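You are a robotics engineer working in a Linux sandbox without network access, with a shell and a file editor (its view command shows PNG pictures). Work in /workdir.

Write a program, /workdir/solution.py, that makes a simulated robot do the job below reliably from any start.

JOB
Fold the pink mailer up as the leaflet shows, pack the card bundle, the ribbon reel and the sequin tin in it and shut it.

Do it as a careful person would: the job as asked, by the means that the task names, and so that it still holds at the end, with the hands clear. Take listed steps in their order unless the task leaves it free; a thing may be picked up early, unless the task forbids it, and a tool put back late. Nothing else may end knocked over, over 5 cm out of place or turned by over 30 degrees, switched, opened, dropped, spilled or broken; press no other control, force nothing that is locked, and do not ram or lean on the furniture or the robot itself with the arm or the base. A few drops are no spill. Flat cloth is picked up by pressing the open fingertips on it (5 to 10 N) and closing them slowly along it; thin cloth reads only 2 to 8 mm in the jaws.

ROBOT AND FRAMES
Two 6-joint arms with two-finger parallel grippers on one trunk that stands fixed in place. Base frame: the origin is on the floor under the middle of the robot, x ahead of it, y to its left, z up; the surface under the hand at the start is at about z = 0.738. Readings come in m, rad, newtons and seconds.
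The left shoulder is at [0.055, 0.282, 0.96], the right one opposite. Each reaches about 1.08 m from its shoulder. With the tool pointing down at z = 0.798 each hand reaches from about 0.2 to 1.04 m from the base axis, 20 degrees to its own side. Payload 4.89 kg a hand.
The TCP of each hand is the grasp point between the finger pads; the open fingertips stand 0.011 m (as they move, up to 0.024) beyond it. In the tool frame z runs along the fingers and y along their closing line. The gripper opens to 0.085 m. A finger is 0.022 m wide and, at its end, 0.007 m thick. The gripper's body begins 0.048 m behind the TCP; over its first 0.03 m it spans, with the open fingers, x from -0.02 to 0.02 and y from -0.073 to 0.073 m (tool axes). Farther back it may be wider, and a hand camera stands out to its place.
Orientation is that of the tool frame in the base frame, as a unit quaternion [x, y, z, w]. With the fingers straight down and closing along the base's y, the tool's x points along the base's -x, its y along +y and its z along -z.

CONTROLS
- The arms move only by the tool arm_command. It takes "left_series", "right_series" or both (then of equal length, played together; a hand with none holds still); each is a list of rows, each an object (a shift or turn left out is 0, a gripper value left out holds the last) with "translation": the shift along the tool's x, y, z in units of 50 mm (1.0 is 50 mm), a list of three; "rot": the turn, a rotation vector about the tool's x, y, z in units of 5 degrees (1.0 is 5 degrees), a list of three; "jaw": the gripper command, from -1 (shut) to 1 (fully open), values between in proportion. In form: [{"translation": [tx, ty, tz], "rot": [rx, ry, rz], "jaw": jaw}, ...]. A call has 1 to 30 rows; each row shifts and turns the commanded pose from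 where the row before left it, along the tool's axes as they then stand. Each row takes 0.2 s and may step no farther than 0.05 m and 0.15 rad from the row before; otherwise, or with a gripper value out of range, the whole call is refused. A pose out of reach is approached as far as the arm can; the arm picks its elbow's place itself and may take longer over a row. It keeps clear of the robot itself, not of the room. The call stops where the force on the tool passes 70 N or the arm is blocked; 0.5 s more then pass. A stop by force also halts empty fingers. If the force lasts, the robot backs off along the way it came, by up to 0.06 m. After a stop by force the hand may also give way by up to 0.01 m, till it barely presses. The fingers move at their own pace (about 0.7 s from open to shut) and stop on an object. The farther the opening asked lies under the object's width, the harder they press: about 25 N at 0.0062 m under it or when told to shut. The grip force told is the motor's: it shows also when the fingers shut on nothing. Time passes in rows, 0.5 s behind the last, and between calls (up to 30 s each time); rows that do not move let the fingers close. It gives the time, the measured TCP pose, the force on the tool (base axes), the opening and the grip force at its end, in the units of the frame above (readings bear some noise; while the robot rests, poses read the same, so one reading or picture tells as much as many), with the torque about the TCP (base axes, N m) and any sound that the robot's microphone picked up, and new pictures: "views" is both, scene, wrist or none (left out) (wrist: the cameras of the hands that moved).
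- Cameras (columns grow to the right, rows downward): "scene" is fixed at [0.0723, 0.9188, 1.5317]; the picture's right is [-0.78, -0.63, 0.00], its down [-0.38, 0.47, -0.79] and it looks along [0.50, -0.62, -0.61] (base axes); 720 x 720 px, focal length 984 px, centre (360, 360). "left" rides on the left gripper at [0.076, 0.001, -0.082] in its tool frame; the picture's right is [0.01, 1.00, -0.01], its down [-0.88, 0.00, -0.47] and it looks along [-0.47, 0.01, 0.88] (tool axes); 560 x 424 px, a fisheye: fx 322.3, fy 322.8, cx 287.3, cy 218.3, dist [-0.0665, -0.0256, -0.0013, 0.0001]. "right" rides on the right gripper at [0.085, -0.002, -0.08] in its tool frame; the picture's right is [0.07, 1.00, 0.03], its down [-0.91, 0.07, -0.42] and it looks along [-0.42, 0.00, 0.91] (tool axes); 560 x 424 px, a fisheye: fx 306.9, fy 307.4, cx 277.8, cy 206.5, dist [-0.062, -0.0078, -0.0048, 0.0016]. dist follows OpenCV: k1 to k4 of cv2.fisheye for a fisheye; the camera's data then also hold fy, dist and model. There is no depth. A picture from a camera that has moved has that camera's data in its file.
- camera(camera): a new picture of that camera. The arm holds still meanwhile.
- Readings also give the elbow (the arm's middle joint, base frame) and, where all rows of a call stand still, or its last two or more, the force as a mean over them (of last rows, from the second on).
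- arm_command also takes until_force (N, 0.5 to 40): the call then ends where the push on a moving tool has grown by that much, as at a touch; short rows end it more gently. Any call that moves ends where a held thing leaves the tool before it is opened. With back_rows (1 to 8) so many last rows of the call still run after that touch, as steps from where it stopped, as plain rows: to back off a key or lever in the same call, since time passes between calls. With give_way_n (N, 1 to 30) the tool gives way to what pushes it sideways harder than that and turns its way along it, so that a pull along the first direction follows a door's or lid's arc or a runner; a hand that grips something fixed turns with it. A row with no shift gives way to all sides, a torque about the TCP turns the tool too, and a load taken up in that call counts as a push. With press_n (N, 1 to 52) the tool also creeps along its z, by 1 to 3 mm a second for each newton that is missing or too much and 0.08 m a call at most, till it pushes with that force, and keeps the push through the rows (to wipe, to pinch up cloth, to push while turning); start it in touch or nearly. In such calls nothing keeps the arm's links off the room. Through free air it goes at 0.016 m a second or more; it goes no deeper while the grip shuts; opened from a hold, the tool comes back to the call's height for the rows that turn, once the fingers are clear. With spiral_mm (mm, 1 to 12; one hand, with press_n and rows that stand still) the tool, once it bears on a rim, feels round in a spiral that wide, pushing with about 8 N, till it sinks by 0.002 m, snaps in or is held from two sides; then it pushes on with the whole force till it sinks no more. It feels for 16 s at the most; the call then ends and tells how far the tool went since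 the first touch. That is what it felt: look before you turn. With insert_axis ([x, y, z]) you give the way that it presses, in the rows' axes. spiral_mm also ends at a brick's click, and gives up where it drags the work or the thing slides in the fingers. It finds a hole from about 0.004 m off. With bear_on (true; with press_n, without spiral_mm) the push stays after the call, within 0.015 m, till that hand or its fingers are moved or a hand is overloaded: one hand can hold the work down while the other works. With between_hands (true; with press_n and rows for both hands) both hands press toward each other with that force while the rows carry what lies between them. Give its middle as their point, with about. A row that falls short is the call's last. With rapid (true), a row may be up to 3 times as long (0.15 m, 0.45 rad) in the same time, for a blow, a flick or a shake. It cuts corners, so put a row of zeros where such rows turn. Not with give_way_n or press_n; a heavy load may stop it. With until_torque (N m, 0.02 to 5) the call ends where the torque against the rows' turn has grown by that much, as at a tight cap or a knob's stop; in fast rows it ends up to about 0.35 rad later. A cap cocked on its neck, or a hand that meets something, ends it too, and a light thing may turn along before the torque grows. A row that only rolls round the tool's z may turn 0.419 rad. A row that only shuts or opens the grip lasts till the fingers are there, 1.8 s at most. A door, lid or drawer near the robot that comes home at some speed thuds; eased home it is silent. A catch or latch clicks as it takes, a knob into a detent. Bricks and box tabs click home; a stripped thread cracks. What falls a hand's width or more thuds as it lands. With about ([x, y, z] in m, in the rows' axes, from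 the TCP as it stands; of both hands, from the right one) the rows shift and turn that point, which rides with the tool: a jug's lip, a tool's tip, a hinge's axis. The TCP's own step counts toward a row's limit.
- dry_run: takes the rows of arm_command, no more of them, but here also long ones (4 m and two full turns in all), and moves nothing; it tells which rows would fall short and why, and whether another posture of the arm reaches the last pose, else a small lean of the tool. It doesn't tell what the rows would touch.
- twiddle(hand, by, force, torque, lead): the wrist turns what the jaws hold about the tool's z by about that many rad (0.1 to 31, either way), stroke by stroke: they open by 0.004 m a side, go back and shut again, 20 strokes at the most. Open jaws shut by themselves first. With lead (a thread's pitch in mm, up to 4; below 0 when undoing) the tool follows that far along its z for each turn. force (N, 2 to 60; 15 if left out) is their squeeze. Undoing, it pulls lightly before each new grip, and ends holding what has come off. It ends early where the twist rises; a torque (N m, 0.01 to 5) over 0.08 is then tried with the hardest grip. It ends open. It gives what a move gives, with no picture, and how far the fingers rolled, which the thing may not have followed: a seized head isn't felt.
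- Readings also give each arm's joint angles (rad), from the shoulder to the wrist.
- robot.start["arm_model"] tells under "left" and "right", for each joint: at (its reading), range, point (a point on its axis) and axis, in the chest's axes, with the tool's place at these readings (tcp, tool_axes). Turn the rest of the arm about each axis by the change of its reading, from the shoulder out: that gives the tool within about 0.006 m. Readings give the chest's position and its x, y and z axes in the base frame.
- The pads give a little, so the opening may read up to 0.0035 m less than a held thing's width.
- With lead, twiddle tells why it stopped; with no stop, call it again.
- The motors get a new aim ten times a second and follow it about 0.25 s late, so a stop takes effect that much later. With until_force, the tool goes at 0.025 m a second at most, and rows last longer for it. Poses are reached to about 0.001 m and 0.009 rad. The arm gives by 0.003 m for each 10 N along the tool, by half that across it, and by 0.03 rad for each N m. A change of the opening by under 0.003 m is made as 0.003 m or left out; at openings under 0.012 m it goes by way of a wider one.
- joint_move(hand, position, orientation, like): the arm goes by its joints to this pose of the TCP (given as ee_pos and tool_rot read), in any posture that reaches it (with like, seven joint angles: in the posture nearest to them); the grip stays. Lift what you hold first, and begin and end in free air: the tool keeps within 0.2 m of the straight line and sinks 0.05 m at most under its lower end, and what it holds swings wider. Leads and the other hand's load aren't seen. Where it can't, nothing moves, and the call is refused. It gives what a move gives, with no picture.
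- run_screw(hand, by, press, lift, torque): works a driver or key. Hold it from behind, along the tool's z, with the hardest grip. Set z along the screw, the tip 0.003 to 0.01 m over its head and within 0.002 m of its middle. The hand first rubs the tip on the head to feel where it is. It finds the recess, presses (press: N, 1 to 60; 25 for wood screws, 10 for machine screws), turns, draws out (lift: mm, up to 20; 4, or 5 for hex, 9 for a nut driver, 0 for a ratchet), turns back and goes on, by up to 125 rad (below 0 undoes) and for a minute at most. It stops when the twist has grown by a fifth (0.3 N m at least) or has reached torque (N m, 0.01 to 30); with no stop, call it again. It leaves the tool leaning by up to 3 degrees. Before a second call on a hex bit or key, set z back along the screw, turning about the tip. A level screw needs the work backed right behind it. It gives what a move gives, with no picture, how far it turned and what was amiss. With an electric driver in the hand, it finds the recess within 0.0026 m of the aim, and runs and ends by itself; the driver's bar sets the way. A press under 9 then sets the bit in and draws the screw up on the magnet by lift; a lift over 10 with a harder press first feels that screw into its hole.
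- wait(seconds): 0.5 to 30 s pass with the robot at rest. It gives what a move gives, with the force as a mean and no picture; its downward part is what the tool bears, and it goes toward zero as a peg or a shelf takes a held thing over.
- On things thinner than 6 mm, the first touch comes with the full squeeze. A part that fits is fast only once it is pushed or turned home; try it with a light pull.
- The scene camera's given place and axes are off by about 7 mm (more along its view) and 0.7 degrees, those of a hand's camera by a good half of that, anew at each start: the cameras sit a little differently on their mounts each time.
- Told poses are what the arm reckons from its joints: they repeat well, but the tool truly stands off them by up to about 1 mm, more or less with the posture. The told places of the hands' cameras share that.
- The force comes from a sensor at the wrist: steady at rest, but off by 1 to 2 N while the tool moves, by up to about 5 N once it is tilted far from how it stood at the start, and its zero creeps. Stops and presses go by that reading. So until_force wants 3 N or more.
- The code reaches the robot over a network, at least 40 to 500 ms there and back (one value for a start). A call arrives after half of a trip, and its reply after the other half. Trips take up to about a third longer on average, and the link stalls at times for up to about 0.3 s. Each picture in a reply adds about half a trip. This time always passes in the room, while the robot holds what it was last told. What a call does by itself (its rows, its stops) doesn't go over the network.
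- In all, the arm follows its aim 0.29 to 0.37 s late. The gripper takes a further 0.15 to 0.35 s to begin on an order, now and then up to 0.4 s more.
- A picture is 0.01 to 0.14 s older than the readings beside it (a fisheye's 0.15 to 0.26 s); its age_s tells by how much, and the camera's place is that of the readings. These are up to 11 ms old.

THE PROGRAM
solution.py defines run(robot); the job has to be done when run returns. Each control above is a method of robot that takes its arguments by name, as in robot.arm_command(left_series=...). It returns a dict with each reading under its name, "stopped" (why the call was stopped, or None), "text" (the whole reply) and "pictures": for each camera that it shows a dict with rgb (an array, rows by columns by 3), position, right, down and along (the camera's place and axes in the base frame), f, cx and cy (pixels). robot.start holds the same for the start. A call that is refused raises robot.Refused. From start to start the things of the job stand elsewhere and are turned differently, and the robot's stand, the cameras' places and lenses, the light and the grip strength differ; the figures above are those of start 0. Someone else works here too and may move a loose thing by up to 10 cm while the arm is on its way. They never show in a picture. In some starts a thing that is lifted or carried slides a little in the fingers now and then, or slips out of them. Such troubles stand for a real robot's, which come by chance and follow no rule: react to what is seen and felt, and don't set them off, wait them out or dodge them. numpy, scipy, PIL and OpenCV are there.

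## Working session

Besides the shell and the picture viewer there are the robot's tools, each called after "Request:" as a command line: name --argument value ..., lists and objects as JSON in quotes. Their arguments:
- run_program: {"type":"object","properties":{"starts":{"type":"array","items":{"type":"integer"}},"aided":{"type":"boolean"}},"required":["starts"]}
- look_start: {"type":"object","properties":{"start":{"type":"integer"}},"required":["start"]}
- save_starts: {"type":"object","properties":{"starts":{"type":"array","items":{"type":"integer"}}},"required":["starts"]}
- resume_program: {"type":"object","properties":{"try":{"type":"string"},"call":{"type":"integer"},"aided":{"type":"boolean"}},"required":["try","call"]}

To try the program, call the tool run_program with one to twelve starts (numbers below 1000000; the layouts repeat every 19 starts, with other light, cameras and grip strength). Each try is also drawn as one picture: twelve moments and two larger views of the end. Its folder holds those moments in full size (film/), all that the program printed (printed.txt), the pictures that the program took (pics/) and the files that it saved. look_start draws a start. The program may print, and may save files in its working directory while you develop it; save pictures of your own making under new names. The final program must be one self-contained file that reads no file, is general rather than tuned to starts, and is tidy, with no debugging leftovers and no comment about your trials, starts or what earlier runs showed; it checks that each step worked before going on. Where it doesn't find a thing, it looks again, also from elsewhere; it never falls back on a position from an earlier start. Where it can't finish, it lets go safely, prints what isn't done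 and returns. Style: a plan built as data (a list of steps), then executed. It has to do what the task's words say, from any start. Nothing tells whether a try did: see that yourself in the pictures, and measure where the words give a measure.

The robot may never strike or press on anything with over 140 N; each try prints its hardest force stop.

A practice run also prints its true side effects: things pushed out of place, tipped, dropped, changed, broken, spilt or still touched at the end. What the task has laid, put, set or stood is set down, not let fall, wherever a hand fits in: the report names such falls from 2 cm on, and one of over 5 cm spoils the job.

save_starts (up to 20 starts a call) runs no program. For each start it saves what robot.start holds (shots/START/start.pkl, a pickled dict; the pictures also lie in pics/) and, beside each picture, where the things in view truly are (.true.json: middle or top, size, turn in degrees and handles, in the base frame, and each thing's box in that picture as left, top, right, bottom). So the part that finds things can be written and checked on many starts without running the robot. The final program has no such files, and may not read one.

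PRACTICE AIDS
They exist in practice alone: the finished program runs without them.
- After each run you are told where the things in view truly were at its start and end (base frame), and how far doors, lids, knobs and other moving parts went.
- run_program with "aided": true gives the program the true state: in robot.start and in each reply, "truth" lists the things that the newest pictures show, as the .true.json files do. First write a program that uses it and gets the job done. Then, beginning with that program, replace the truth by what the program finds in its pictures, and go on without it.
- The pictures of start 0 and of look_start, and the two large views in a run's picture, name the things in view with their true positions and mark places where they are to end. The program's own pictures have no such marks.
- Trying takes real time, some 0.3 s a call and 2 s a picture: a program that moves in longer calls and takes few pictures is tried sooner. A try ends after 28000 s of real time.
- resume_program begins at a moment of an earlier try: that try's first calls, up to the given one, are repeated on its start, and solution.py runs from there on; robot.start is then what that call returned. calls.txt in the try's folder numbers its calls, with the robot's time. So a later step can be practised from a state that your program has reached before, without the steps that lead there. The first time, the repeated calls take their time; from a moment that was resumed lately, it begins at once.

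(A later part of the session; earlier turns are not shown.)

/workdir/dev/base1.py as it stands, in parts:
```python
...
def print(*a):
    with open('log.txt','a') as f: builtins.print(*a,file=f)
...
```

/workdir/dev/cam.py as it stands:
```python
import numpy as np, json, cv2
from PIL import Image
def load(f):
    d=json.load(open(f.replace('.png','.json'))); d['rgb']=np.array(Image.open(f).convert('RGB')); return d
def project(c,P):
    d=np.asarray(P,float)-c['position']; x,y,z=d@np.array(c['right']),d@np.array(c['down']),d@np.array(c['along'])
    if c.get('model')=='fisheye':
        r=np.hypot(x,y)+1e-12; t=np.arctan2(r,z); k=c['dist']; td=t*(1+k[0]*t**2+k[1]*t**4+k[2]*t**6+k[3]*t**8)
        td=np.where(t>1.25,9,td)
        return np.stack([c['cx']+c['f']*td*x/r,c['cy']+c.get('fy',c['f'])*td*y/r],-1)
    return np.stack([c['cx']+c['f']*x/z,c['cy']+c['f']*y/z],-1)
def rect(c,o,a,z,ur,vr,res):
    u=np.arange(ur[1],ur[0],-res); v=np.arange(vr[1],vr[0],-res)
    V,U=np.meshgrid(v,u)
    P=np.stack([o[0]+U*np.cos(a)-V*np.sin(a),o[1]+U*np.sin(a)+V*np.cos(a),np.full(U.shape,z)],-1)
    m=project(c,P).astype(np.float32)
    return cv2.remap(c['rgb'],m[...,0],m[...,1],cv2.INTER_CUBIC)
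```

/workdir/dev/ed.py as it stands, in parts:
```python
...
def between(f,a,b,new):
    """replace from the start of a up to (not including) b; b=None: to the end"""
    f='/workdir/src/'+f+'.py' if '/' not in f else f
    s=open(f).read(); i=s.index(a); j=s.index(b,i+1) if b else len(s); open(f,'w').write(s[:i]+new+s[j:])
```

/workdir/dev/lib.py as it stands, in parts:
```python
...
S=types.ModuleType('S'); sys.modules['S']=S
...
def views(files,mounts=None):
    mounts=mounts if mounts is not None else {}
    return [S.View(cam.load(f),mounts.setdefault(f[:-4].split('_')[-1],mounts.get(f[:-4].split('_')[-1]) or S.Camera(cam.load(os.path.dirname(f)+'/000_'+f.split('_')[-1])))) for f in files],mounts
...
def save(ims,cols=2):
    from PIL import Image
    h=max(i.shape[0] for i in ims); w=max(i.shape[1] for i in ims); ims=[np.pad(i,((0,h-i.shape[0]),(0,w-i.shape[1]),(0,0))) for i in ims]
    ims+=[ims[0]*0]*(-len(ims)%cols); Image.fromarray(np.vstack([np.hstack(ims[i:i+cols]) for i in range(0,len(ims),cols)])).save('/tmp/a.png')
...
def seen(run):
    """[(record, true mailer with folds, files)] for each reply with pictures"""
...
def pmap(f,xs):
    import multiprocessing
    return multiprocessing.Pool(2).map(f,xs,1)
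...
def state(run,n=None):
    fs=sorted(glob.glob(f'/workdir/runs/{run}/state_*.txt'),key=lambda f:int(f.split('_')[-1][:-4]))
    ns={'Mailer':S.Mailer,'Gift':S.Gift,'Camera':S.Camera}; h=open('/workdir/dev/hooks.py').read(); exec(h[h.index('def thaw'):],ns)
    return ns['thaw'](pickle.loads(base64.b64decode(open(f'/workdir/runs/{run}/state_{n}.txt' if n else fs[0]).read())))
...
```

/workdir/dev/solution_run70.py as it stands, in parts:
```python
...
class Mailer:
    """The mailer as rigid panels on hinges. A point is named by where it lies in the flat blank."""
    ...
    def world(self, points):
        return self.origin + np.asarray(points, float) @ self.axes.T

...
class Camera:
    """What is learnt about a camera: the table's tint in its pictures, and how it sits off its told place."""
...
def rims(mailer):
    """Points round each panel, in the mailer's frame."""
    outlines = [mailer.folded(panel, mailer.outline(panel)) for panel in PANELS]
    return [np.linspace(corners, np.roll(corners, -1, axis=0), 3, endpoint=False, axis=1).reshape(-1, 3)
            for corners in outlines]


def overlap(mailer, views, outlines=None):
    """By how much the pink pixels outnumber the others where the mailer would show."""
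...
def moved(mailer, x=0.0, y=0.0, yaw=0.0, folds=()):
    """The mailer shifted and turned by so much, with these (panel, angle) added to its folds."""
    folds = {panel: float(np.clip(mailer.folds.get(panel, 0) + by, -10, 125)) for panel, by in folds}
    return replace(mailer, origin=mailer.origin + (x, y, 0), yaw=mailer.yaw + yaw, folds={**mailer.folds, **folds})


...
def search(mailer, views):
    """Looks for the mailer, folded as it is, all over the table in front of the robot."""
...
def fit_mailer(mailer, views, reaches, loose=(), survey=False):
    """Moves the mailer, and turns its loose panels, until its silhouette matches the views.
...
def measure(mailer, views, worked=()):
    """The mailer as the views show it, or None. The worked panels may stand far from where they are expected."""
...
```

Request:
resume_program --try "071_start164" --call 42

```text
start 164: the program ran to its end; ended at 164 s after 3 calls; force stops 0; side effects: hm mailer is still touched; hm mailer front is still touched; picture: runs/076_start164/film.png
truly, at the start (base frame, m): pink mailer middle [0.573, 0.204, 0.737], turned -77.0 degrees; card bundle middle [0.732, -0.002, 0.75], turned 84.0 degrees; pink mailer inside top [0.577, 0.205, 0.739], turned -77.0 degrees; ribbon reel middle [0.771, -0.108, 0.75], turned 51.0 degrees; sequin tin middle [0.8, -0.171, 0.751], turned 123.0 degrees; pink mailer left back ear middle [0.634, 0.35, 0.737], turned to 0.0 degrees (shut 90.0, open 0.0); pink mailer left outer wall middle [0.542, 0.339, 0.737], turned to -0.0 degrees (shut 90.0, open 0.0); pink mailer left wall top middle [0.533, 0.375, 0.737], turned to 0.0 degrees (shut 90.0, open 0.0); pink mailer left inner wall middle [0.525, 0.411, 0.737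], turned to 0.0 degrees (shut 90.0, open 0.0); pink mailer right inner wall middle [0.621, -0.003, 0.737], turned to 0.0 degrees (shut 90.0, open 0.0); pink mailer left lid wing middle [0.727, 0.361, 0.737], turned to 0.0 degrees (shut 90.0, open 0.0); pink mailer left front ear middle [0.454, 0.308, 0.737], turned to -0.0 degrees (shut 90.0, open 0.0); pink mailer back wall middle [0.664, 0.225, 0.737], turned to -0.0 degrees (shut 90.0, open 0.0); pink mailer right wall top middle [0.613, 0.032, 0.737], turned to 0.0 degrees (shut 90.0, open 0.0); pink mailer right front ear middle [0.512, 0.058, 0.737], turned to -0.0 degrees (shut 90.0, open 0.0); pink mailer right outer wall middle [0.605, 0.068, 0.737], turned to -0.0 degrees (shut 90.0, open 0.0)
truly, at the end (base frame, m): pink mailer middle [0.577, 0.205, 0.737], turned -84.0 degrees; card bundle middle [0.731, -0.004, 0.75], turned 84.0 degrees; pink mailer inside top [0.581, 0.205, 0.739], turned -84.0 degrees; ribbon reel middle [0.771, -0.109, 0.75], turned 51.0 degrees; sequin tin middle [0.8, -0.172, 0.751], turned 123.0 degrees; pink mailer back wall middle [0.647, 0.212, 0.77], turned to 71.3 degrees (shut 90.0, open 0.0); pink mailer front wall middle [0.484, 0.195, 0.737], turned to -0.0 degrees (shut 90.0, open 0.0); pink mailer right front ear middle [0.499, 0.067, 0.738], turned to 0.0 degrees (shut 90.0, open 0.0); pink mailer left back ear middle [0.634, 0.34, 0.768], turned to -1.2 degrees (shut 90.0, open 0.0); pink mailer lid middle [0.678, 0.216, 0.856], turned to -1.5 degrees (shut 90.0, open 0.0); pink mailer left outer wall middle [0.562, 0.343, 0.738], turned to 0.6 degrees (shut 90.0, open 0.0); pink mailer left lid wing middle [0.665, 0.334, 0.856], turned to 1.0 degrees (shut 90.0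, open 0.0); pink mailer right back ear middle [0.661, 0.084, 0.768], turned to -1.2 degrees (shut 90.0, open 0.0); pink mailer left wall top middle [0.558, 0.38, 0.738], turned to 0.1 degrees (shut 90.0, open 0.0); pink mailer left front ear middle [0.472, 0.322, 0.738], turned to 0.7 degrees (shut 90.0, open 0.0); pink mailer right outer wall middle [0.592, 0.066, 0.738], turned to 0.0 degrees (shut 90.0, open 0.0)
truly, parts that move: pink mailer left back ear turns from 90 (shut) to 0 (open) degrees: 0 at the start, -3 to 0 on the way, -1.2 at the end; pink mailer left outer wall turns from 90 (shut) to 0 (open) degrees: -0 at the start, -0 to 0.7 on the way, 0.6 at the end; pink mailer left wall top turns from 90 (shut) to 0 (open) degrees: 0 at the start, 0 to 0.1 on the way, 0.1 at the end; pink mailer left inner wall turns from 90 (shut) to 0 (open) degrees: 0 at the start, 0 to 0 on the way, -0 at the end; pink mailer right inner wall turns from 90 (shut) to 0 (open) degrees: 0 at the start, 0 to 0 on the way, -0 at the end; pink mailer left lid wing turns from 90 (shut) to 0 (open) degrees: 0 at the start, 0 to 8.5 on the way, 1 at the end; pink mailer left front ear turns from 90 (shut) to 0 (open) degrees: -0 at the start, -0 to 0.7 on the way, 0.7 at the end; pink mailer back wall turns from 90 (shut) to 0 (open) degrees: -0 at the start, -0 to 136.6 on the way, 71.3 at the end
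{'left_ee_pos': [0.598, 0.228, 0.765], 'left_ft_force': [0.5, -0.3, 41.1], 'left_opening': 0.0, 'right_ee_pos': [0.443, 0.164, 0.761], 'right_ft_force': [-11.9, -3.9, 7.0], 'right_opening': 0.0} None
```

```bash
cd /workdir && python3 - <<'E'
import sys; sys.path.insert(0,'dev')
from lib import *
ims=[]
for r in ('076_start164','075_start164'):
    for f in sorted(glob.glob(f'runs/{r}/pics/*.png'))[-3:]:
        im=cam.load(f)['rgb']
        im=im if 'scene' not in f else im[200:624,100:660]
        im=im.copy(); cv2.putText(im,r[:3]+f[-13:],(4,20),0,.7,(255,255,0),2); ims.append(im)
save(ims,3)
E
grep -h "prise_up:16" runs/0[56]*/log.txt | grep "\[" | head -20
```

```text
11 prise_up:16 l e(-10,-5,1) o70.3; [r F(-3,-2,36)] B=78 lid=9 Lw=7
26 prise_up:16 [l F(3,-2,42)] r F(-5,2,1) e(11,0,-1); F=74
16 prise_up:16 [l F(-6,2,36) d(-1,1,0)] r e(-10,4,0) o70.4; B=79 lid=9 Rw=8 |box(-2,1,1) y-0 t0
16 prise_up:16 l e(-7,-2,1) o70.4; [r F(-2,-1,37)] B=78 lid=9 Lw=6
15 prise_up:16 l e(-8,-3,0) o70.3; [r F(-2,-0,36)] B=78 lid=9 Lw=8
39 prise_up:16 [l F(-2,2,40)] r F(-4,2,-0) e(10,0,-1); F=71
16 prise_up:16 [l F(-1,2,34) d(-1,0,-0)] r F(2,-1,0) e(-9,4,-0) o70.4; B=79 lid=9 Rw=7 |box(-2,0,0) y-1 t0
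15 prise_up:16 l e(-9,-2,-0) o70.4; [r F(-3,0,37) d(-1,-0,-0)] B=78 lid=9 Lw=9 |box(-1,-1,2) y-0 t0
15 prise_up:16 l e(-9,-4,0) o70.4; [r F(-1,-1,36)] B=78 lid=9 Lw=8
15 prise_up:16 [l F(-3,2,36)] r e(-9,3,0) o70.7; B=78 lid=9 Rw=9
39 prise_up:16 [l F(1,1,39)] r F(-4,3,-1) e(12,0,-1); F=72
21 prise_up:16 [l F(-4,1,36)] r F(2,-0,-1) e(-9,4,-1) o70.8; B=78 lid=9 Rw=9 |box(-1,1,1) y-1 t0
21 prise_up:16 [l F(-2,2,35) d(-1,1,-0)] r F(2,-1,-0) e(-10,5,0) o70.3; B=78 lid=9 Rw=9
52 prise_up:16 [l F(3,-1,40)] r e(11,0,-1); 
21 prise_up:16 [l F(-2,4,34) d(-2,1,0)] r F(2,-2,-0) e(-8,4,-0) o70.4; B=78 lid=9 Rw=9
45 prise_up:16 [l F(-1,-0,40)] r F(-4,0,-0) e(11,0,-1); F=72
15 prise_up:16 [l F(-1,-1,37)] r F(3,-0,-1) e(-9,3,-1) o70.5; B=78 lid=9 Rw=8
21 prise_up:16 [l F(-4,3,35) d(-1,1,-0)] r e(-10,3,-0) o70.4; B=78 lid=9 Rw=8 |box(-2,1,2) y-1 t0
45 prise_up:16 [l F(1,-2,38)] r F(-6,3,0) e(11,1,-1); F=73
15 prise_up:16 [l F(-3,3,35) d(-1,1,0)] r e(-10,3,-1) o70.4; B=78 lid=9 Rw=8 |box(-2,1,1) y-0 t0
```

View /tmp/a.png

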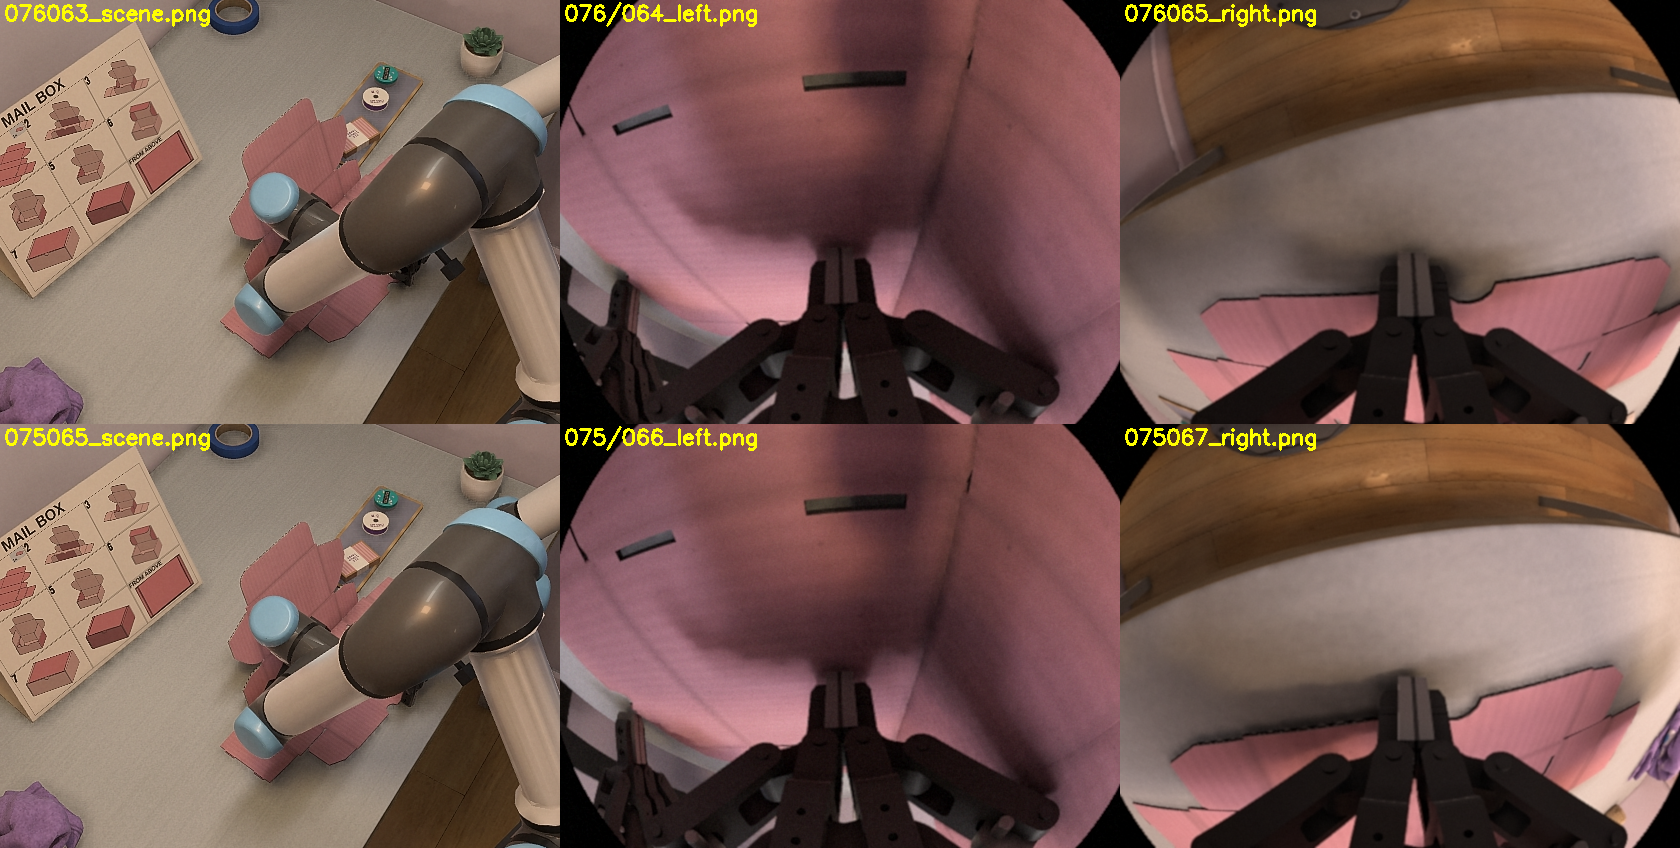

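```bash
cd /workdir && python3 - <<'E'
import glob,re,collections
D=collections.defaultdict(list)
for f in sorted(glob.glob('runs/0[4-7]*/log.txt')):
    step=None
    for l in open(f):
        if l.startswith('== '): step=' '.join(l.split(' t=')[0].split()[1:3])
        m=re.match(r'  seen (\d+)(.*)',l)
        if m: D[step].append((int(m.group(1)),f.split('/')[1]))
for k,v in D.items():
    v.sort(); print(k,len(v),'med',v[len(v)//2][0],[f'{a}:{b.replace("_start","/")}' for a,b in v[:4]])
E
cat src/g_place.py src/g_lid.py src/f_pack.py
```

```text
survey 42 med 628 ['141:052/39', '156:052/39', '170:052/42', '191:052/41']
place_blank 56 med 635 ['458:053/48', '498:053/48', '522:053/47', '526:053/47']
raise_back_wall 37 med 347 ['238:053/48', '280:053/47', '286:053/45', '293:062/76']
place_for_walls 74 med 567 ['363:053/48', '405:053/48', '445:053/47', '448:053/47']
raise_front_wall 46 med 420 ['265:053/48', '298:053/47', '321:059/66', '321:062/86']
fold_ears 1 36 med 487 ['353:053/48', '382:059/66', '385:053/47', '394:062/86']
fold_ears -1 36 med 512 ['328:053/48', '383:053/47', '411:059/55', '421:062/86']
raise_side_wall 1 39 med 483 ['295:053/48', '376:062/86', '384:059/66', '401:053/47']
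raise_side_wall -1 36 med 493 ['316:053/48', '393:059/55', '416:072/163', '426:053/46']
roll_side_wall -1 54 med 462 ['60:059/57', '84:059/57', '84:059/57', '86:059/57']
roll_side_wall 1 33 med 498 ['327:053/48', '407:059/66', '410:053/46', '417:053/43']
place_for_lid 45 med 585 ['387:053/48', '500:053/46', '505:062/86', '509:053/43']
pack card 30 med 594 ['374:053/48', '498:053/46', '506:062/86', '517:053/43']
pack ribbon 31 med 581 ['376:053/48', '377:053/48', '379:053/48', '476:062/86']
pack sequin 31 med 586 ['492:053/46', '504:062/86', '516:053/43', '520:059/66']
fold_wing 1 25 med 536 ['446:053/46', '457:062/86', '462:059/66', '472:053/43']
fold_wing -1 25 med 544 ['449:053/43', '481:053/46', '481:062/86', '492:059/56']
fold_tuck 25 med 540 ['408:053/43', '469:059/66', '480:062/86', '483:062/87']
shut_lid 30 med 430 ['149:053/43', '150:053/43', '151:053/43', '159:053/43']
<lambda> 4 med 244 ['173:054/43', '239:054/43', '244:054/43', '624:058/44']
scan_only 26 med 181 ['114:065/4', '134:065/5', '135:065/4', '137:065/11']
probe 2 med 524 ['522:069/143', '524:068/143']
sync 1 med 628 ['628:073/163']


# ------------------------------------------------------ placing the mailer

ENOUGH = 0.02       # room to spare that is worth sliding the mailer for
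ELBOW_ROOM = 0.5    # the arms are cramped with the mailer nearer than this to their bases
TRAY_REACH = 0.095  # the gifts' tray ends within this distance of their middles


def part_way(start, goal, share):
    """The mailer on its way from start to goal. It goes sideways first, and ahead and round later."""
    origin = start.origin + (goal.origin - start.origin) * (share ** 2, 1 - (1 - share) ** 2, 0)
    return replace(start, origin=origin, yaw=start.yaw + wrapped(goal.yaw - start.yaw) * share ** 2)


def sliding(job, side, goal):
    """The poses of a hand that goes along just over a side panel while the mailer moves to where goal lies."""
    arms, mailer = job.arms, job.mailer
    if mailer.rolled(side):
        spot = [-0.02, side * mailer.ear_line, mailer.height + 0.012]
    else:
        spot = [-0.01, side * (mailer.length / 2 + 0.045), BOARD + 0.012]
    places = [part_way(mailer, goal, share) for share in np.linspace(0, 1, 13)]
    home, out = places[8].axes.T @ arms.homeward(side, places[8].world(spot)), side * V
    return arms.easiest(side, ([place.pose(spot, tool_axes(home, way, 18)) for place in places]
                               for way in (out + home, home, out, out - home)))


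def slide(job, goal):
    """Presses a hand on each side panel and slides the mailer to where goal lies."""
    arms, paths = job.arms, {side: sliding(job, side, goal) for side in HAND}
    approach(job, {side: path[0] for side, path in paths.items()})
    for side in HAND:
        if not arms.feel(side, -UP * 0.02, 4):
            raise Failed("a hand found nothing to press on")
    arms.move({side: [pose.shifted(arms.aim[side].at - path[0].at - UP * 0.003) for pose in path]
               for side, path in paths.items()}, step=0.008)
    job.mailer = replace(job.mailer, origin=goal.origin, yaw=goal.yaw)
    review(job)


def seek_room(job, spare, shifts, yaws):
    """Slides the mailer by one of these shifts and to one of these yaws, no more than it takes to have room to spare."""
    mailer, tops = job.mailer, np.array([gift.top for gift in job.gifts.values()])
    closest = min(TRAY_REACH, *mailer.distances(tops)) - 0.002

    def effort(place):
        return np.hypot(np.linalg.norm(place.origin - mailer.origin), 0.001 * (place.yaw - mailer.yaw))

    def merit(place):
        if any(part_way(mailer, place, share).distances(tops).min() < closest for share in (0.25, 0.5, 0.75, 1)):
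            return -np.inf
        return min(spare(replace(job, mailer=place)), *place.distances(job.arms.obstacles),
                   *(job.arms.slack(side, sliding(job, side, place)) for side in HAND))

    best, most = mailer, -np.inf
    for place in sorted((replace(mailer, origin=mailer.origin + shift, yaw=yaw) for shift, yaw in product(shifts, yaws)),
                        key=effort):
        found = merit(place)
        if found > most + 0.004:
            best, most = place, found
        if most >= ENOUGH - 0.004:
            break
    for _ in range(3 if effort(best) > 0.002 else 0):
        slide(job, best)
        if spare(job) > min(0, most - 0.01):
            break


def from_gifts(job):
    """The level direction from the gifts to the mailer."""
    return unit((job.mailer.origin - np.mean([gift.top for gift in job.gifts.values()], axis=0)) * (1, 1, 0))


def room_for_walls(job):
    mailer = replace(job.mailer, folds={FRONT: 72, BACK: 80})
    spare = [np.hypot(*(mailer.origin - base)[:2]) - ELBOW_ROOM for base in job.arms.base.values()]
    for side in HAND:
        spare.append(room(job, side, [
            *ear_sweep(mailer, ("back ear", side))[::4], *ear_sweep(mailer, ("front ear", side))[::4],
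            bracing(mailer, side), front_grip(mailer, side, 60), side_grip(mailer, side, 0),
            lifting(mailer, ("outer", side), side * V * (mailer.side_end + 0.03), 5, 35)]))
        spare.append(job.arms.clearance(side, [before_ear(mailer, (kind, side)) for kind in ("back ear", "front ear")]))
    return min(spare)


def room_to_finish(job):
    job = replace(job, mailer=replace(job.mailer, folds={BACK: 88}))
    poses = {side: [*wing_sweep(job.mailer, side, 165)[::3], *tuck_grips(job, side, [0])] for side in HAND}
    poses[job.gift_side] += [setting_pose(job, name) for name in job.gifts]
    return min(room(replace(job, gifts={}), side, [pose.shifted(UP * 0.04) for pose in poses[side]]) for side in HAND)


def place_blank(job):
    """The flat blank is wide, so it is hardly shifted."""
    shifts = np.outer((0, 0.02, 0.04, 0.06), V * np.sign(from_gifts(job)[1]))
    seek_room(job, lambda placed: share_back_wall(placed)[2], shifts, np.linspace(np.clip(job.mailer.yaw, -5, 45), 0, 4))


def place_for_walls(job):
    """With its lid off the table the mailer can move back. It hardly moves toward the table's near edge."""
    shifts = [U * ahead + V * np.sign(from_gifts(job)[1]) * aside
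              for ahead, aside in product(np.arange(-0.04, 0.21, 0.02), np.arange(0, 0.15, 0.02))]
    seek_room(job, room_for_walls, shifts, [*np.linspace(np.clip(job.mailer.yaw, 0, 30), 3, 3), 15])


def place_for_lid(job):
    """The mailer is small now, and the table surely goes on toward the gifts."""
    shifts = np.outer(np.arange(0, 0.11, 0.02), -from_gifts(job))
    seek_room(job, room_to_finish, shifts, np.linspace(np.clip(job.mailer.yaw, -8, 12), 0, 3))


# ----------------------------------------------------------------- the lid

def tuck_grips(job, side, angles):
    """The poses of a hand that has the upright lid's tuck flap in its jaws at these angles."""
    mailer = job.mailer
    point = [mailer.tuck_line + mailer.tuck_length - 0.032, side * (mailer.wing_line - 0.037), BOARD / 2]
    slant = mailer.folds[BACK] + mailer.folds.get(LID, 0) - 90
    return job.arms.easiest(side, ([mailer.pose(mailer.folded(TUCK, point, {TUCK: angle}),
                                                turn(-V, slant + angle) @ tool_axes(side * V, side * V, lean))
                                    for angle in angles] for lean in (20, 35, 50, 65)))


def wing_sweep(mailer, side, last):
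    """The poses in which a fingertip swings a wing of the upright lid in to this angle."""
    point = [mailer.lid_line + 0.62 * mailer.width, side * (mailer.wing_line + mailer.wing_depth - 0.016), 0]
    poses = []
    for angle in (-30, *np.linspace(0, last, 9)):
        forward, outward = np.interp(angle, (0, 150), (8, 30)), np.interp(angle, (60, 160), (35, 10))
        poses.append(pushing(mailer, ("wing", side), point, angle, turn(-V, forward) @ tool_axes(-U, side * V, outward)))
    return poses


def fold_wing(job, side):
    """The other hand steadies the lid by its tuck flap."""
    arms, mailer = job.arms, job.mailer
    sweep, (grip,) = wing_sweep(mailer, side, 165), tuck_grips(job, -side, [0])
    approach(job, {-side: grip.opened(0.05), side: sweep[0]}, 0.055)
    pinch(job, -side, grip, "the tuck flap")
    arms.move({side: sweep[1:]}, step=0.015)
    arms.wait(SETTING_TIME)
    arms.move({side: sweep[-2:3:-1]}, step=0.03)
    arms.set_jaws(-side, 0.04)


def hold_rim(job, side):
    """Sets two fingertips on a side wall, clear of the lid, and leaves them pressing."""
    mailer = job.mailer
    spot = [-0.01, side * (mailer.length / 2 + 0.005), mailer.height + 0.009]
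    approach(job, {side: mailer.pose(spot, tool_axes(side * V, side * V, 22), 0.05)})
    job.arms.bear_down(side, 30)


def fold_tuck(job):
    arms, side = job.arms, -job.near
    grips = tuck_grips(job, side, np.linspace(job.mailer.folds.get(TUCK, 0), 88, 12))
    hold_rim(job, -side)
    approach(job, {side: grips[0].opened(0.05)}, 0.055)
    pinch(job, side, grips[0], "the tuck flap")
    arms.move({side: grips[1:]})
    arms.wait(SETTING_TIME)
    arms.move({side: grips[:5:-1]})
    arms.set_jaws(side, 0.045)


def shut_lid(job):
    """One open finger bends the tuck flap in behind the front wall, and the other one presses the lid down."""
    arms, mailer, side = job.arms, job.mailer, job.near
    radius, flap, inside = mailer.tuck_line - mailer.lid_line, mailer.tuck_length, mailer.width - 0.014
    tuck = np.degrees(np.arccos((inside ** 2 - radius ** 2 - flap ** 2) / (2 * radius * flap)))
    entry = 90 - heading(radius * U + flap * toward(tuck))
    on_flap, on_lid = U * (mailer.tuck_line + 0.62 * flap), U * (mailer.tuck_line - 0.8 * flap)
    across = mailer.folded(LID, on_lid, {LID: entry}) - mailer.folded(TUCK, on_flap, {LID: entry, TUCK: tuck})
    opening, lean = np.linalg.norm(across), heading(across[::2])

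    def guiding(lid, angle):
        slant = lean + max(0, lid - entry)
        back_of_finger = PAD_THICK * np.interp(lid + angle - slant, (75, 105), (1, 0))
        point = mailer.folded(TUCK, on_flap, {LID: lid, TUCK: angle})
        return mailer.pose(point + turn(-V, slant) @ U * (back_of_finger + opening / 2),
                           tool_axes(side * V, -U, slant), opening)

    def pressing(lid, slant, width):
        point = mailer.folded(LID, on_lid, {LID: lid})
        return mailer.pose(point - turn(-V, slant) @ U * width / 2, tool_axes(side * V, -U, slant), width)

    start = np.array([mailer.folds.get(LID, 0), mailer.folds[TUCK] - 3])
    bent = np.array([min(start[0] + 12, entry - 10), 100])
    hold_rim(job, -side)
    approach(job, {side: guiding(*(start - (0, 20)))}, 0.04)
    arms.move({side: [guiding(*way) for way in np.linspace(start, bent, 4)]}, step=0.006)
    arms.move({side: [guiding(*way) for way in np.linspace(bent, (entry - 10, 100), 6)[1:]]}, step=0.01)
    arms.move({side: [guiding(entry + past, tuck) for past in (-6, 0, 8)]}, step=0.004)
    arms.move({side: [pressing(entry + 11, 12, opening), pressing(entry + 19, 5, opening).shifted(mailer.axes @ U * -0.003)]},
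              step=0.004)
    arms.move({side: [pressing(lid, 5, opening + 0.015) for lid in np.linspace(entry + 20, 86, 3)]}, step=0.004)
    arms.feel(side, -UP * 0.02, 10)
    arms.wait(SETTING_TIME)
    arms.move({side: [arms.aim[side].shifted(UP * 0.02)]}, step=0.005)


# ----------------------------------------------------------------- packing

GRIP_HEIGHT = 0.004     # of the fingertips over the underside of a gift
TILT = 16               # a gift is tilted so far as it goes in, to keep the hand off the side wall


def berth(job, name):
    """Where a gift goes in the mailer's frame, and how far the hand leans to the front there.

    The bundle takes one half of the floor, and the reel and the tin share the other one.
    All keep clear of where the lid's wings and its tuck flap come down.
    """
    mailer, side = job.mailer, job.gift_side
    bundle, reel, tin = (job.gifts[each].width / 2 for each in (BUNDLE, REEL, TIN))
    at_reel = np.array([mailer.width / 2 - 0.003 - reel, -side * min(reel + 0.024, mailer.length / 2 - 0.028 - reel), BOARD])
    return {BUNDLE: (np.array([0.006, side * (bundle + 0.008), BOARD]), 20),
            REEL: (at_reel, 24),
            TIN: (np.array([at_reel[0] - reel - 0.001 - tin, -side * (tin + 0.013), BOARD]), 2)}[name]


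def grip_pose(gift, camera_heading, lean):
    """The pose of a hand that has a lying gift in its jaws."""
    way = toward(camera_heading)
    height = GRIP_HEIGHT + PAD_HALF * np.sin(np.radians(lean)) / 2
    return tip_pose(gift.top + UP * (height - GIFT_HEIGHT), tool_axes(way, way, lean), gift.width)


def setting_pose(job, name):
    """The pose in which a hand has just set a gift down in its berth."""
    (spot, lean), gift = berth(job, name), job.gifts[name]
    level = grip_pose(replace(gift, top=spot + UP * GIFT_HEIGHT), 180, lean)
    side = np.sign(spot[1])
    edge, tilt = spot - side * V * gift.width / 2, turn(U, side * TILT)
    return Pose(job.mailer.world(edge + tilt @ (level.at - edge)), job.mailer.axes @ tilt @ level.axes)


def way_down(job, name):
    """The path from over the mailer down to its floor, a little in front of a gift's berth."""
    mailer, setting = job.mailer, setting_pose(job, name)
    play = min(0.008, (mailer.width - 0.006 - job.gifts[REEL].width - job.gifts[TIN].width) / 2)
    centring = play + 0.4 * berth(job, name)[0][0]
    return [setting.shifted(mailer.axes @ (-short, 0, height))
            for short, height in ((centring, mailer.height + 0.02), (play, 0.035), (play, -0.012))]


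def way_in(job, name, grip):
    """The path from just over a gift, wide of the lid's wings, to over the mailer."""
    mailer, start, goal = job.mailer, grip.shifted(UP * 0.03), way_down(job, name)[0]
    u, v, low = mailer.local(start.at)
    wide = job.gift_side * (mailer.length / 2 + 0.15)
    corners = [(u, max(v, wide, key=abs), low), (-0.03, wide, mailer.local(goal.at)[2])]
    return [start, Pose(mailer.world(corners[0]), start.axes), Pose(mailer.world(corners[1]), goal.axes), goal]


def way_out(job, name, grip):
    """The path on which an empty hand comes to where its camera has a close view of a gift."""
    return [job.arms.within_reach(job.gift_side, pose.shifted(UP * rise).opened(grip.opening))
            for pose, rise in zip(way_in(job, name, grip)[2::-1], (0.05, 0.08, 0.08))]


def choose_grip(job, name, headings=range(0, 360, 20)):
    """The open pose round a gift that has the most room to spare on the way there and back.

    The hand slants toward its base, or inward of that, only as far as its reach and the obstacles demand,
    and keeps its two fingertips level if it can.
    """
    arms, gift, side, lean = job.arms, job.gifts[name], job.gift_side, berth(job, name)[1]
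    others = replace(job, gifts={other: job.gifts[other] for other in job.gifts if other != name})

    def choice(camera_heading, slant, inward):
        level, slant_to = grip_pose(gift, camera_heading, lean), turn(UP, side * inward) @ arms.homeward(side, gift.top)
        grip = tip_pose(level.at + level.axes[:, 2] * tip_length(gift.width),
                        turn(np.cross(UP, slant_to), slant) @ level.axes, min(OPEN, gift.width + 0.02))
        way = arms.steps({side: way_out(job, name, grip) + [grip] + way_in(job, name, grip)}, 0.1)[side][::2] + [grip]
        balls, radii = arms.swept(side, way)
        spare = (arms.slack(side, way) + 0.01, room(others, side, [grip]), (job.mailer.distances(balls) - radii).min() + 0.005,
                 arms.clearance(side, way) / 2)
        return np.minimum(spare, 0.01).sum() - 2e-5 * (len(way) + inward) - 0.0007 * slant - 0.04 * abs(grip.axes[2, 1]), grip

    if gift.yaw is None:
        slants = range(0, 40 - lean, 7)
    else:
        headings, slants = {round(each + wrapped(gift.yaw - each, 180), 1) % 360 for each in headings}, range(0, 15, 2)
    return max((choice(*way) for way in product(headings, slants, (0, 50))), key=lambda each: each[0])[1]


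def sight_gift(job, name):
    """Brings the open hand over a gift and measures the gift from there. Gives the pose for gripping it."""
    arms, side, grip = job.arms, job.gift_side, choose_grip(job, name)
    way = way_out(job, name, grip)
    for look in range(5):
        arms.travel({side: way}, rest=2, views="wrist")
        (view,), expected = job.views(), job.gifts[name].top
        spotted = spot_gifts([name], [view], expected, 0.16).get(name)
        gift = spotted and fit_gift(spotted, view, (0.008, 0.004, 0.002), 0.003)
        if not gift:
            way = [way_out(job, name, grip)[-1].shifted(0.03 * (toward(120 * look) + UP))]
            continue
        job.gifts[name] = gift
        if np.linalg.norm(gift.top - expected) < 0.015:
            return choose_grip(job, name, [tilt_and_heading(grip.axes)[1]])
        grip = choose_grip(job, name)
        way = way_out(job, name, grip)[1:]
    raise Failed(f"the {name} is not where it was seen")


def take_gift(job, name):
    arms, side, grip = job.arms, job.gift_side, sight_gift(job, name)
    gift = job.gifts[name]
    arms.travel({side: [grip.shifted(UP * 0.02)]})
    if not arms.feel(side, -UP * 0.045, 4, step=0.004) or job.mailer.local(arms.tip(side))[2] > 0.019:
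        raise Failed(f"the fingers did not get down beside the {name}")
    rise = GRIP_HEIGHT + tip_length(gift.width) - tip_length(grip.opening) - abs(grip.axes[2, 1]) * grip.opening / 4
    arms.move({side: [arms.aim[side].shifted(UP * rise)]})
    arms.set_jaws(side, 0)
    if abs(arms.opening(side) - gift.width) > 0.007:
        raise Failed(f"the {name} is not in the jaws")
    gift.width = arms.opening(side)


def lower_gift(job, name):
    """Lowers a held gift from over the mailer to its floor, and slides it into its berth."""
    arms, side = job.arms, job.gift_side
    down, setting = way_down(job, name), setting_pose(job, name)
    arms.move({side: down}, step=0.005, carrying=True, until_force=5)
    if arms.pose(side).at[2] > setting.at[2] + 0.014:
        raise Failed(f"the {name} did not get down to the mailer's floor")
    arms.move({side: [arms.aim[side].shifted((setting.at - down[-1].at) * (1, 1, 0) + UP * 0.002)]}, step=0.003, carrying=True)


def pack(job, name):
    arms, mailer, side = job.arms, job.mailer, job.gift_side
    if name not in job.packed:
        find_gifts(job, job.views())
    if name in job.packed or (abs(mailer.local(job.gifts[name].top)[:2]) < (mailer.width / 2, mailer.length / 2)).all():
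        return job.packed.add(name)
    arms.travel({-side: [standby(job, -side)]})
    take_gift(job, name)
    gift, way = job.gifts[name], way_in(job, name, arms.aim[side])
    try:
        arms.move({side: way}, step=0.03, rest=1, views="both", carrying=True)
        if has_moved(mailer, job.views()):
            raise Failed("the mailer has been moved")
        lower_gift(job, name)
    except Failed:
        if arms.gripping(side):
            passed = np.argmin([np.linalg.norm(pose.at - arms.aim[side].at) for pose in way])
            lifted = arms.aim[side].shifted(UP * max(0, way[passed].at[2] - arms.aim[side].at[2]))
            arms.move({side: [lifted] + way[min(passed, 2)::-1]}, step=0.03, carrying=True)
        raise
    arms.set_jaws(side, gift.width + 0.008)
    gift.top = mailer.world(berth(job, name)[0] + UP * GIFT_HEIGHT)
    job.packed.add(name)
    arms.travel({side: [arms.within_reach(side, pose.shifted(UP * rise)) for pose, rise in ((way[-1], 0.01), (way[-2], 0.05))]})
```

```bash
cd /workdir && cat > dev/cov.py <<'E'
import sys; sys.path.insert(0,'/workdir/dev')
from lib import *
def cover(m,vs):
    out=[]
    for v in vs:
        a=S.overlap(m,[v]); keep=v.votes; v.votes=abs(keep); b=S.overlap(m,[v]); v.votes=keep; out.append((a+b)/2/max(b,1))
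    return np.round(out,2)
def one(d):
    run=os.path.basename(d); res=[]
    try: R=seen(run)
    except Exception as e: return []
    for r,tm,files in R:
        if os.path.exists(f'{d}/state_{r["n"]}.txt') and len(files)==3:
            st=state(run,r['n']); m=st['mailer']
            if m is None or np.linalg.norm(m.origin-tm.origin)>0.006: continue
            vs,_=views(files,st['cameras']); res.append((run,r['step'],cover(m,vs)))
    return res
if __name__=='__main__':
    ds=[d for p in ('053','059','062','072') for d in glob.glob(f'/workdir/runs/{p}_*')]
    res=sum(pmap(one,ds),[]); print(len(res)); pickle.dump(res,open('/tmp/cov.pkl','wb'))
    for r in sorted(res,key=lambda r:r[2][:2].mean())[:14]: print(r)
    print(np.percentile([r[2][:2].mean() for r in res],[1,5,50]))
    d='/workdir/runs/071_start163/pics/'
    mv,cv=pickle.load(open('/workdir/dev/m163.pkl','rb')); M=S.Mailer(**mv); cams={}
    for k,v in cv.items(): c=S.Camera.__new__(S.Camera); vars(c).update(v); cams[k]=c
    def V(n): return views(sorted(glob.glob(d+f'{n:03d}_*.png')),cams)[0]
    M.folds.update({("outer", 1): 52, ("rim", 1): 35, ("inner", 1): 70})
    m3=S.search(M,V(178)); m3=S.measure(m3,V(179),[('outer',1)]); print('tipped',cover(m3,V(179)))
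E
time python3 dev/cov.py
```

```text
561
('053_start48', 'place_blank()', array([0.96, 0.5 , 0.33]))
('062_start88', 'fold_tuck()', array([0.82, 0.82, 0.83]))
('053_start48', "pack('ribbon reel',)", array([0.78, 0.87, 0.  ]))
('053_start49', 'fold_tuck()', array([0.79, 0.86, 0.87]))
('062_start84', "pack('sequin tin',)", array([0.82, 0.83, 0.74]))
('062_start84', 'fold_wing(1,)', array([0.82, 0.85, 0.76]))
('062_start84', 'fold_tuck()', array([0.81, 0.86, 0.73]))
('062_start88', 'fold_wing(1,)', array([0.83, 0.85, 0.86]))
('062_start86', 'fold_tuck()', array([0.83, 0.85, 0.38]))
('053_start44', 'roll_side_wall(-1,)', array([0.89, 0.79, 0.66]))
('053_start46', "pack('sequin tin',)", array([0.85, 0.84, 0.64]))
('062_start88', "pack('sequin tin',)", array([0.84, 0.85, 0.87]))
('062_start88', 'fold_wing(-1,)', array([0.84, 0.85, 0.86]))
('062_start80', 'fold_tuck()', array([0.83, 0.86, 0.87]))
[0.835 0.855 0.96 ]
tipped [0.63 0.75 0.56]
real	0m50.109s
user	1m26.801s
sys	0m1.933s
```

```bash
cd /workdir && cat dev/ed.py; grep -n "overlap(" src/*.py | cut -c1-150; grep -h "approach:6" runs/0[56]*/log.txt | grep -oE "[^[][lr] F\([-0-9,]*\)" | tr -d 'lrF() ' | awk -F, '{print int(sqrt($1*$1+$2*$2+$3*$3))}' | sort -n | uniq -c | tail -8
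```

```text
def sub(f,a,b,n=1):
    f='/workdir/src/'+f+'.py' if '/' not in f else f
    s=open(f).read(); assert a in s,(f,a); open(f,'w').write(s.replace(a,b) if n==0 else s.replace(a,b,n))
def between(f,a,b,new):
    """replace from the start of a up to (not including) b; b=None: to the end"""
    f='/workdir/src/'+f+'.py' if '/' not in f else f
    s=open(f).read(); i=s.index(a); j=s.index(b,i+1) if b else len(s); open(f,'w').write(s[:i]+new+s[j:])
src/c_vision.py:67:def overlap(mailer, views, outlines=None):
src/c_vision.py:87:    best = overlap(mailer, views)
src/c_vision.py:95:            score, number = max((overlap(moved(mailer, **change), views), number) for number, change in enumerate(changes))
src/c_vision.py:108:    places.sort(key=lambda place: -overlap(place, views, outlines))
src/c_vision.py:109:    return max((settle(place, views) for place in places[:12]), key=lambda place: overlap(place, views, outlines))
src/c_vision.py:115:    return np.linalg.norm(found.origin - mailer.origin) > 0.015 and overlap(mailer, views) < 0.8 * overlap(found, views)
src/d_moves.py:121:        if overlap(found, views) > 1500:
     61 2
     20 3
      4 4
      2 5
      1 62
```

```bash
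cd /workdir && python3 - <<'E'
import sys; sys.path.insert(0,'dev')
from ed import *
between('c_vision','def overlap(','def moved(','''def covered_votes(mailer, views, outlines=None):
    """The votes of the pixels where the mailer would show."""
    outlines, votes = outlines or rims(mailer), [[]]
    points, ends = mailer.world(np.vstack(outlines)), np.cumsum([0] + [len(outline) for outline in outlines])
    for view in views:
        pixels, covered = (view.pixels(points) * 16 / COARSE).astype(np.int32), np.zeros(view.votes.shape, np.uint8)
        for first, last in zip(ends, ends[1:]):
            cv2.fillPoly(covered, [pixels[first:last]], 1, shift=4)
        votes.append(view.votes[covered.view(bool)])
    return np.concatenate(votes)


def overlap(mailer, views, outlines=None):
    """By how much the pink pixels outnumber the others where the mailer would show."""
    return covered_votes(mailer, views, outlines).sum()


''')
E
cat > dev/cov.py <<'E'
import sys; sys.path.insert(0,'/workdir/dev')
from lib import *
def score(m,vs):
    n=S.fit_mailer(m,vs,(0.003,))[1]; v=S.covered_votes(m,vs[:2]); q=v.sum()/max(1,abs(v).sum()); return round(n*q),n,round(q,2)
def one(d):
    run=os.path.basename(d); res=[]
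    try: R=seen(run)
    except Exception as e: return []
    for r,tm,files in R:
        if os.path.exists(f'{d}/state_{r["n"]}.txt') and len(files)==3:
            st=state(run,r['n']); m=st['mailer']
            if m is None: continue
            vs,_=views(files,st['cameras']); res.append((score(m,vs),run,r['step'],round(1000*np.linalg.norm(m.origin-tm.origin))))
    return res
if __name__=='__main__':
    ds=[d for p in ('053','059','062','072') for d in glob.glob(f'/workdir/runs/{p}_*')]
    res=sum(pmap(one,ds),[]); print(len(res))
    for r in sorted(res)[:22]: print(r)
E
time python3 dev/cov.py | sed 's/np.float64//'
```

```text
563
((27, 50, (0.53)), '059_start57', 'roll_side_wall(-1,)', 94)
((31, 60, (0.51)), '059_start57', 'roll_side_wall(-1,)', 93)
((161, 237, (0.68)), '053_start44', 'roll_side_wall(-1,)', 2)
((199, 269, (0.74)), '053_start44', 'roll_side_wall(-1,)', 0)
((199, 458, (0.44)), '053_start48', 'place_blank()', 2)
((242, 323, (0.75)), '053_start44', 'roll_side_wall(-1,)', 1)
((269, 381, (0.71)), '053_start48', "pack('ribbon reel',)", 2)
((270, 376, (0.72)), '053_start48', "pack('ribbon reel',)", 2)
((290, 379, (0.76)), '053_start48', "pack('ribbon reel',)", 2)
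((303, 380, (0.8)), '053_start48', "pack('card bundle',)", 2)
((306, 389, (0.79)), '053_start44', 'roll_side_wall(-1,)', 1)
((329, 361, (0.91)), '053_start48', 'raise_side_wall(-1,)', 1)
((337, 366, (0.92)), '053_start48', 'raise_front_wall()', 1)
((337, 366, (0.92)), '053_start48', 'raise_side_wall(1,)', 1)
((339, 481, (0.7)), '053_start48', "pack('ribbon reel',)", 1)
((339, 489, (0.69)), '053_start46', "pack('sequin tin',)", 1)
((340, 375, (0.91)), '053_start48', 'raise_back_wall()', 1)
((346, 498, (0.69)), '062_start86', "pack('sequin tin',)", 1)
((347, 379, (0.92)), '053_start48', 'roll_side_wall(1,)', 2)
((350, 379, (0.92)), '053_start48', 'fold_ears(-1,)', 1)
((352, 404, (0.87)), '059_start64', 'roll_side_wall(-1,)', 1)
((356, 389, (0.92)), '053_start48', 'place_for_lid()', 2)
real	1m19.901s
user	2m35.564s
sys	0m1.330s
```

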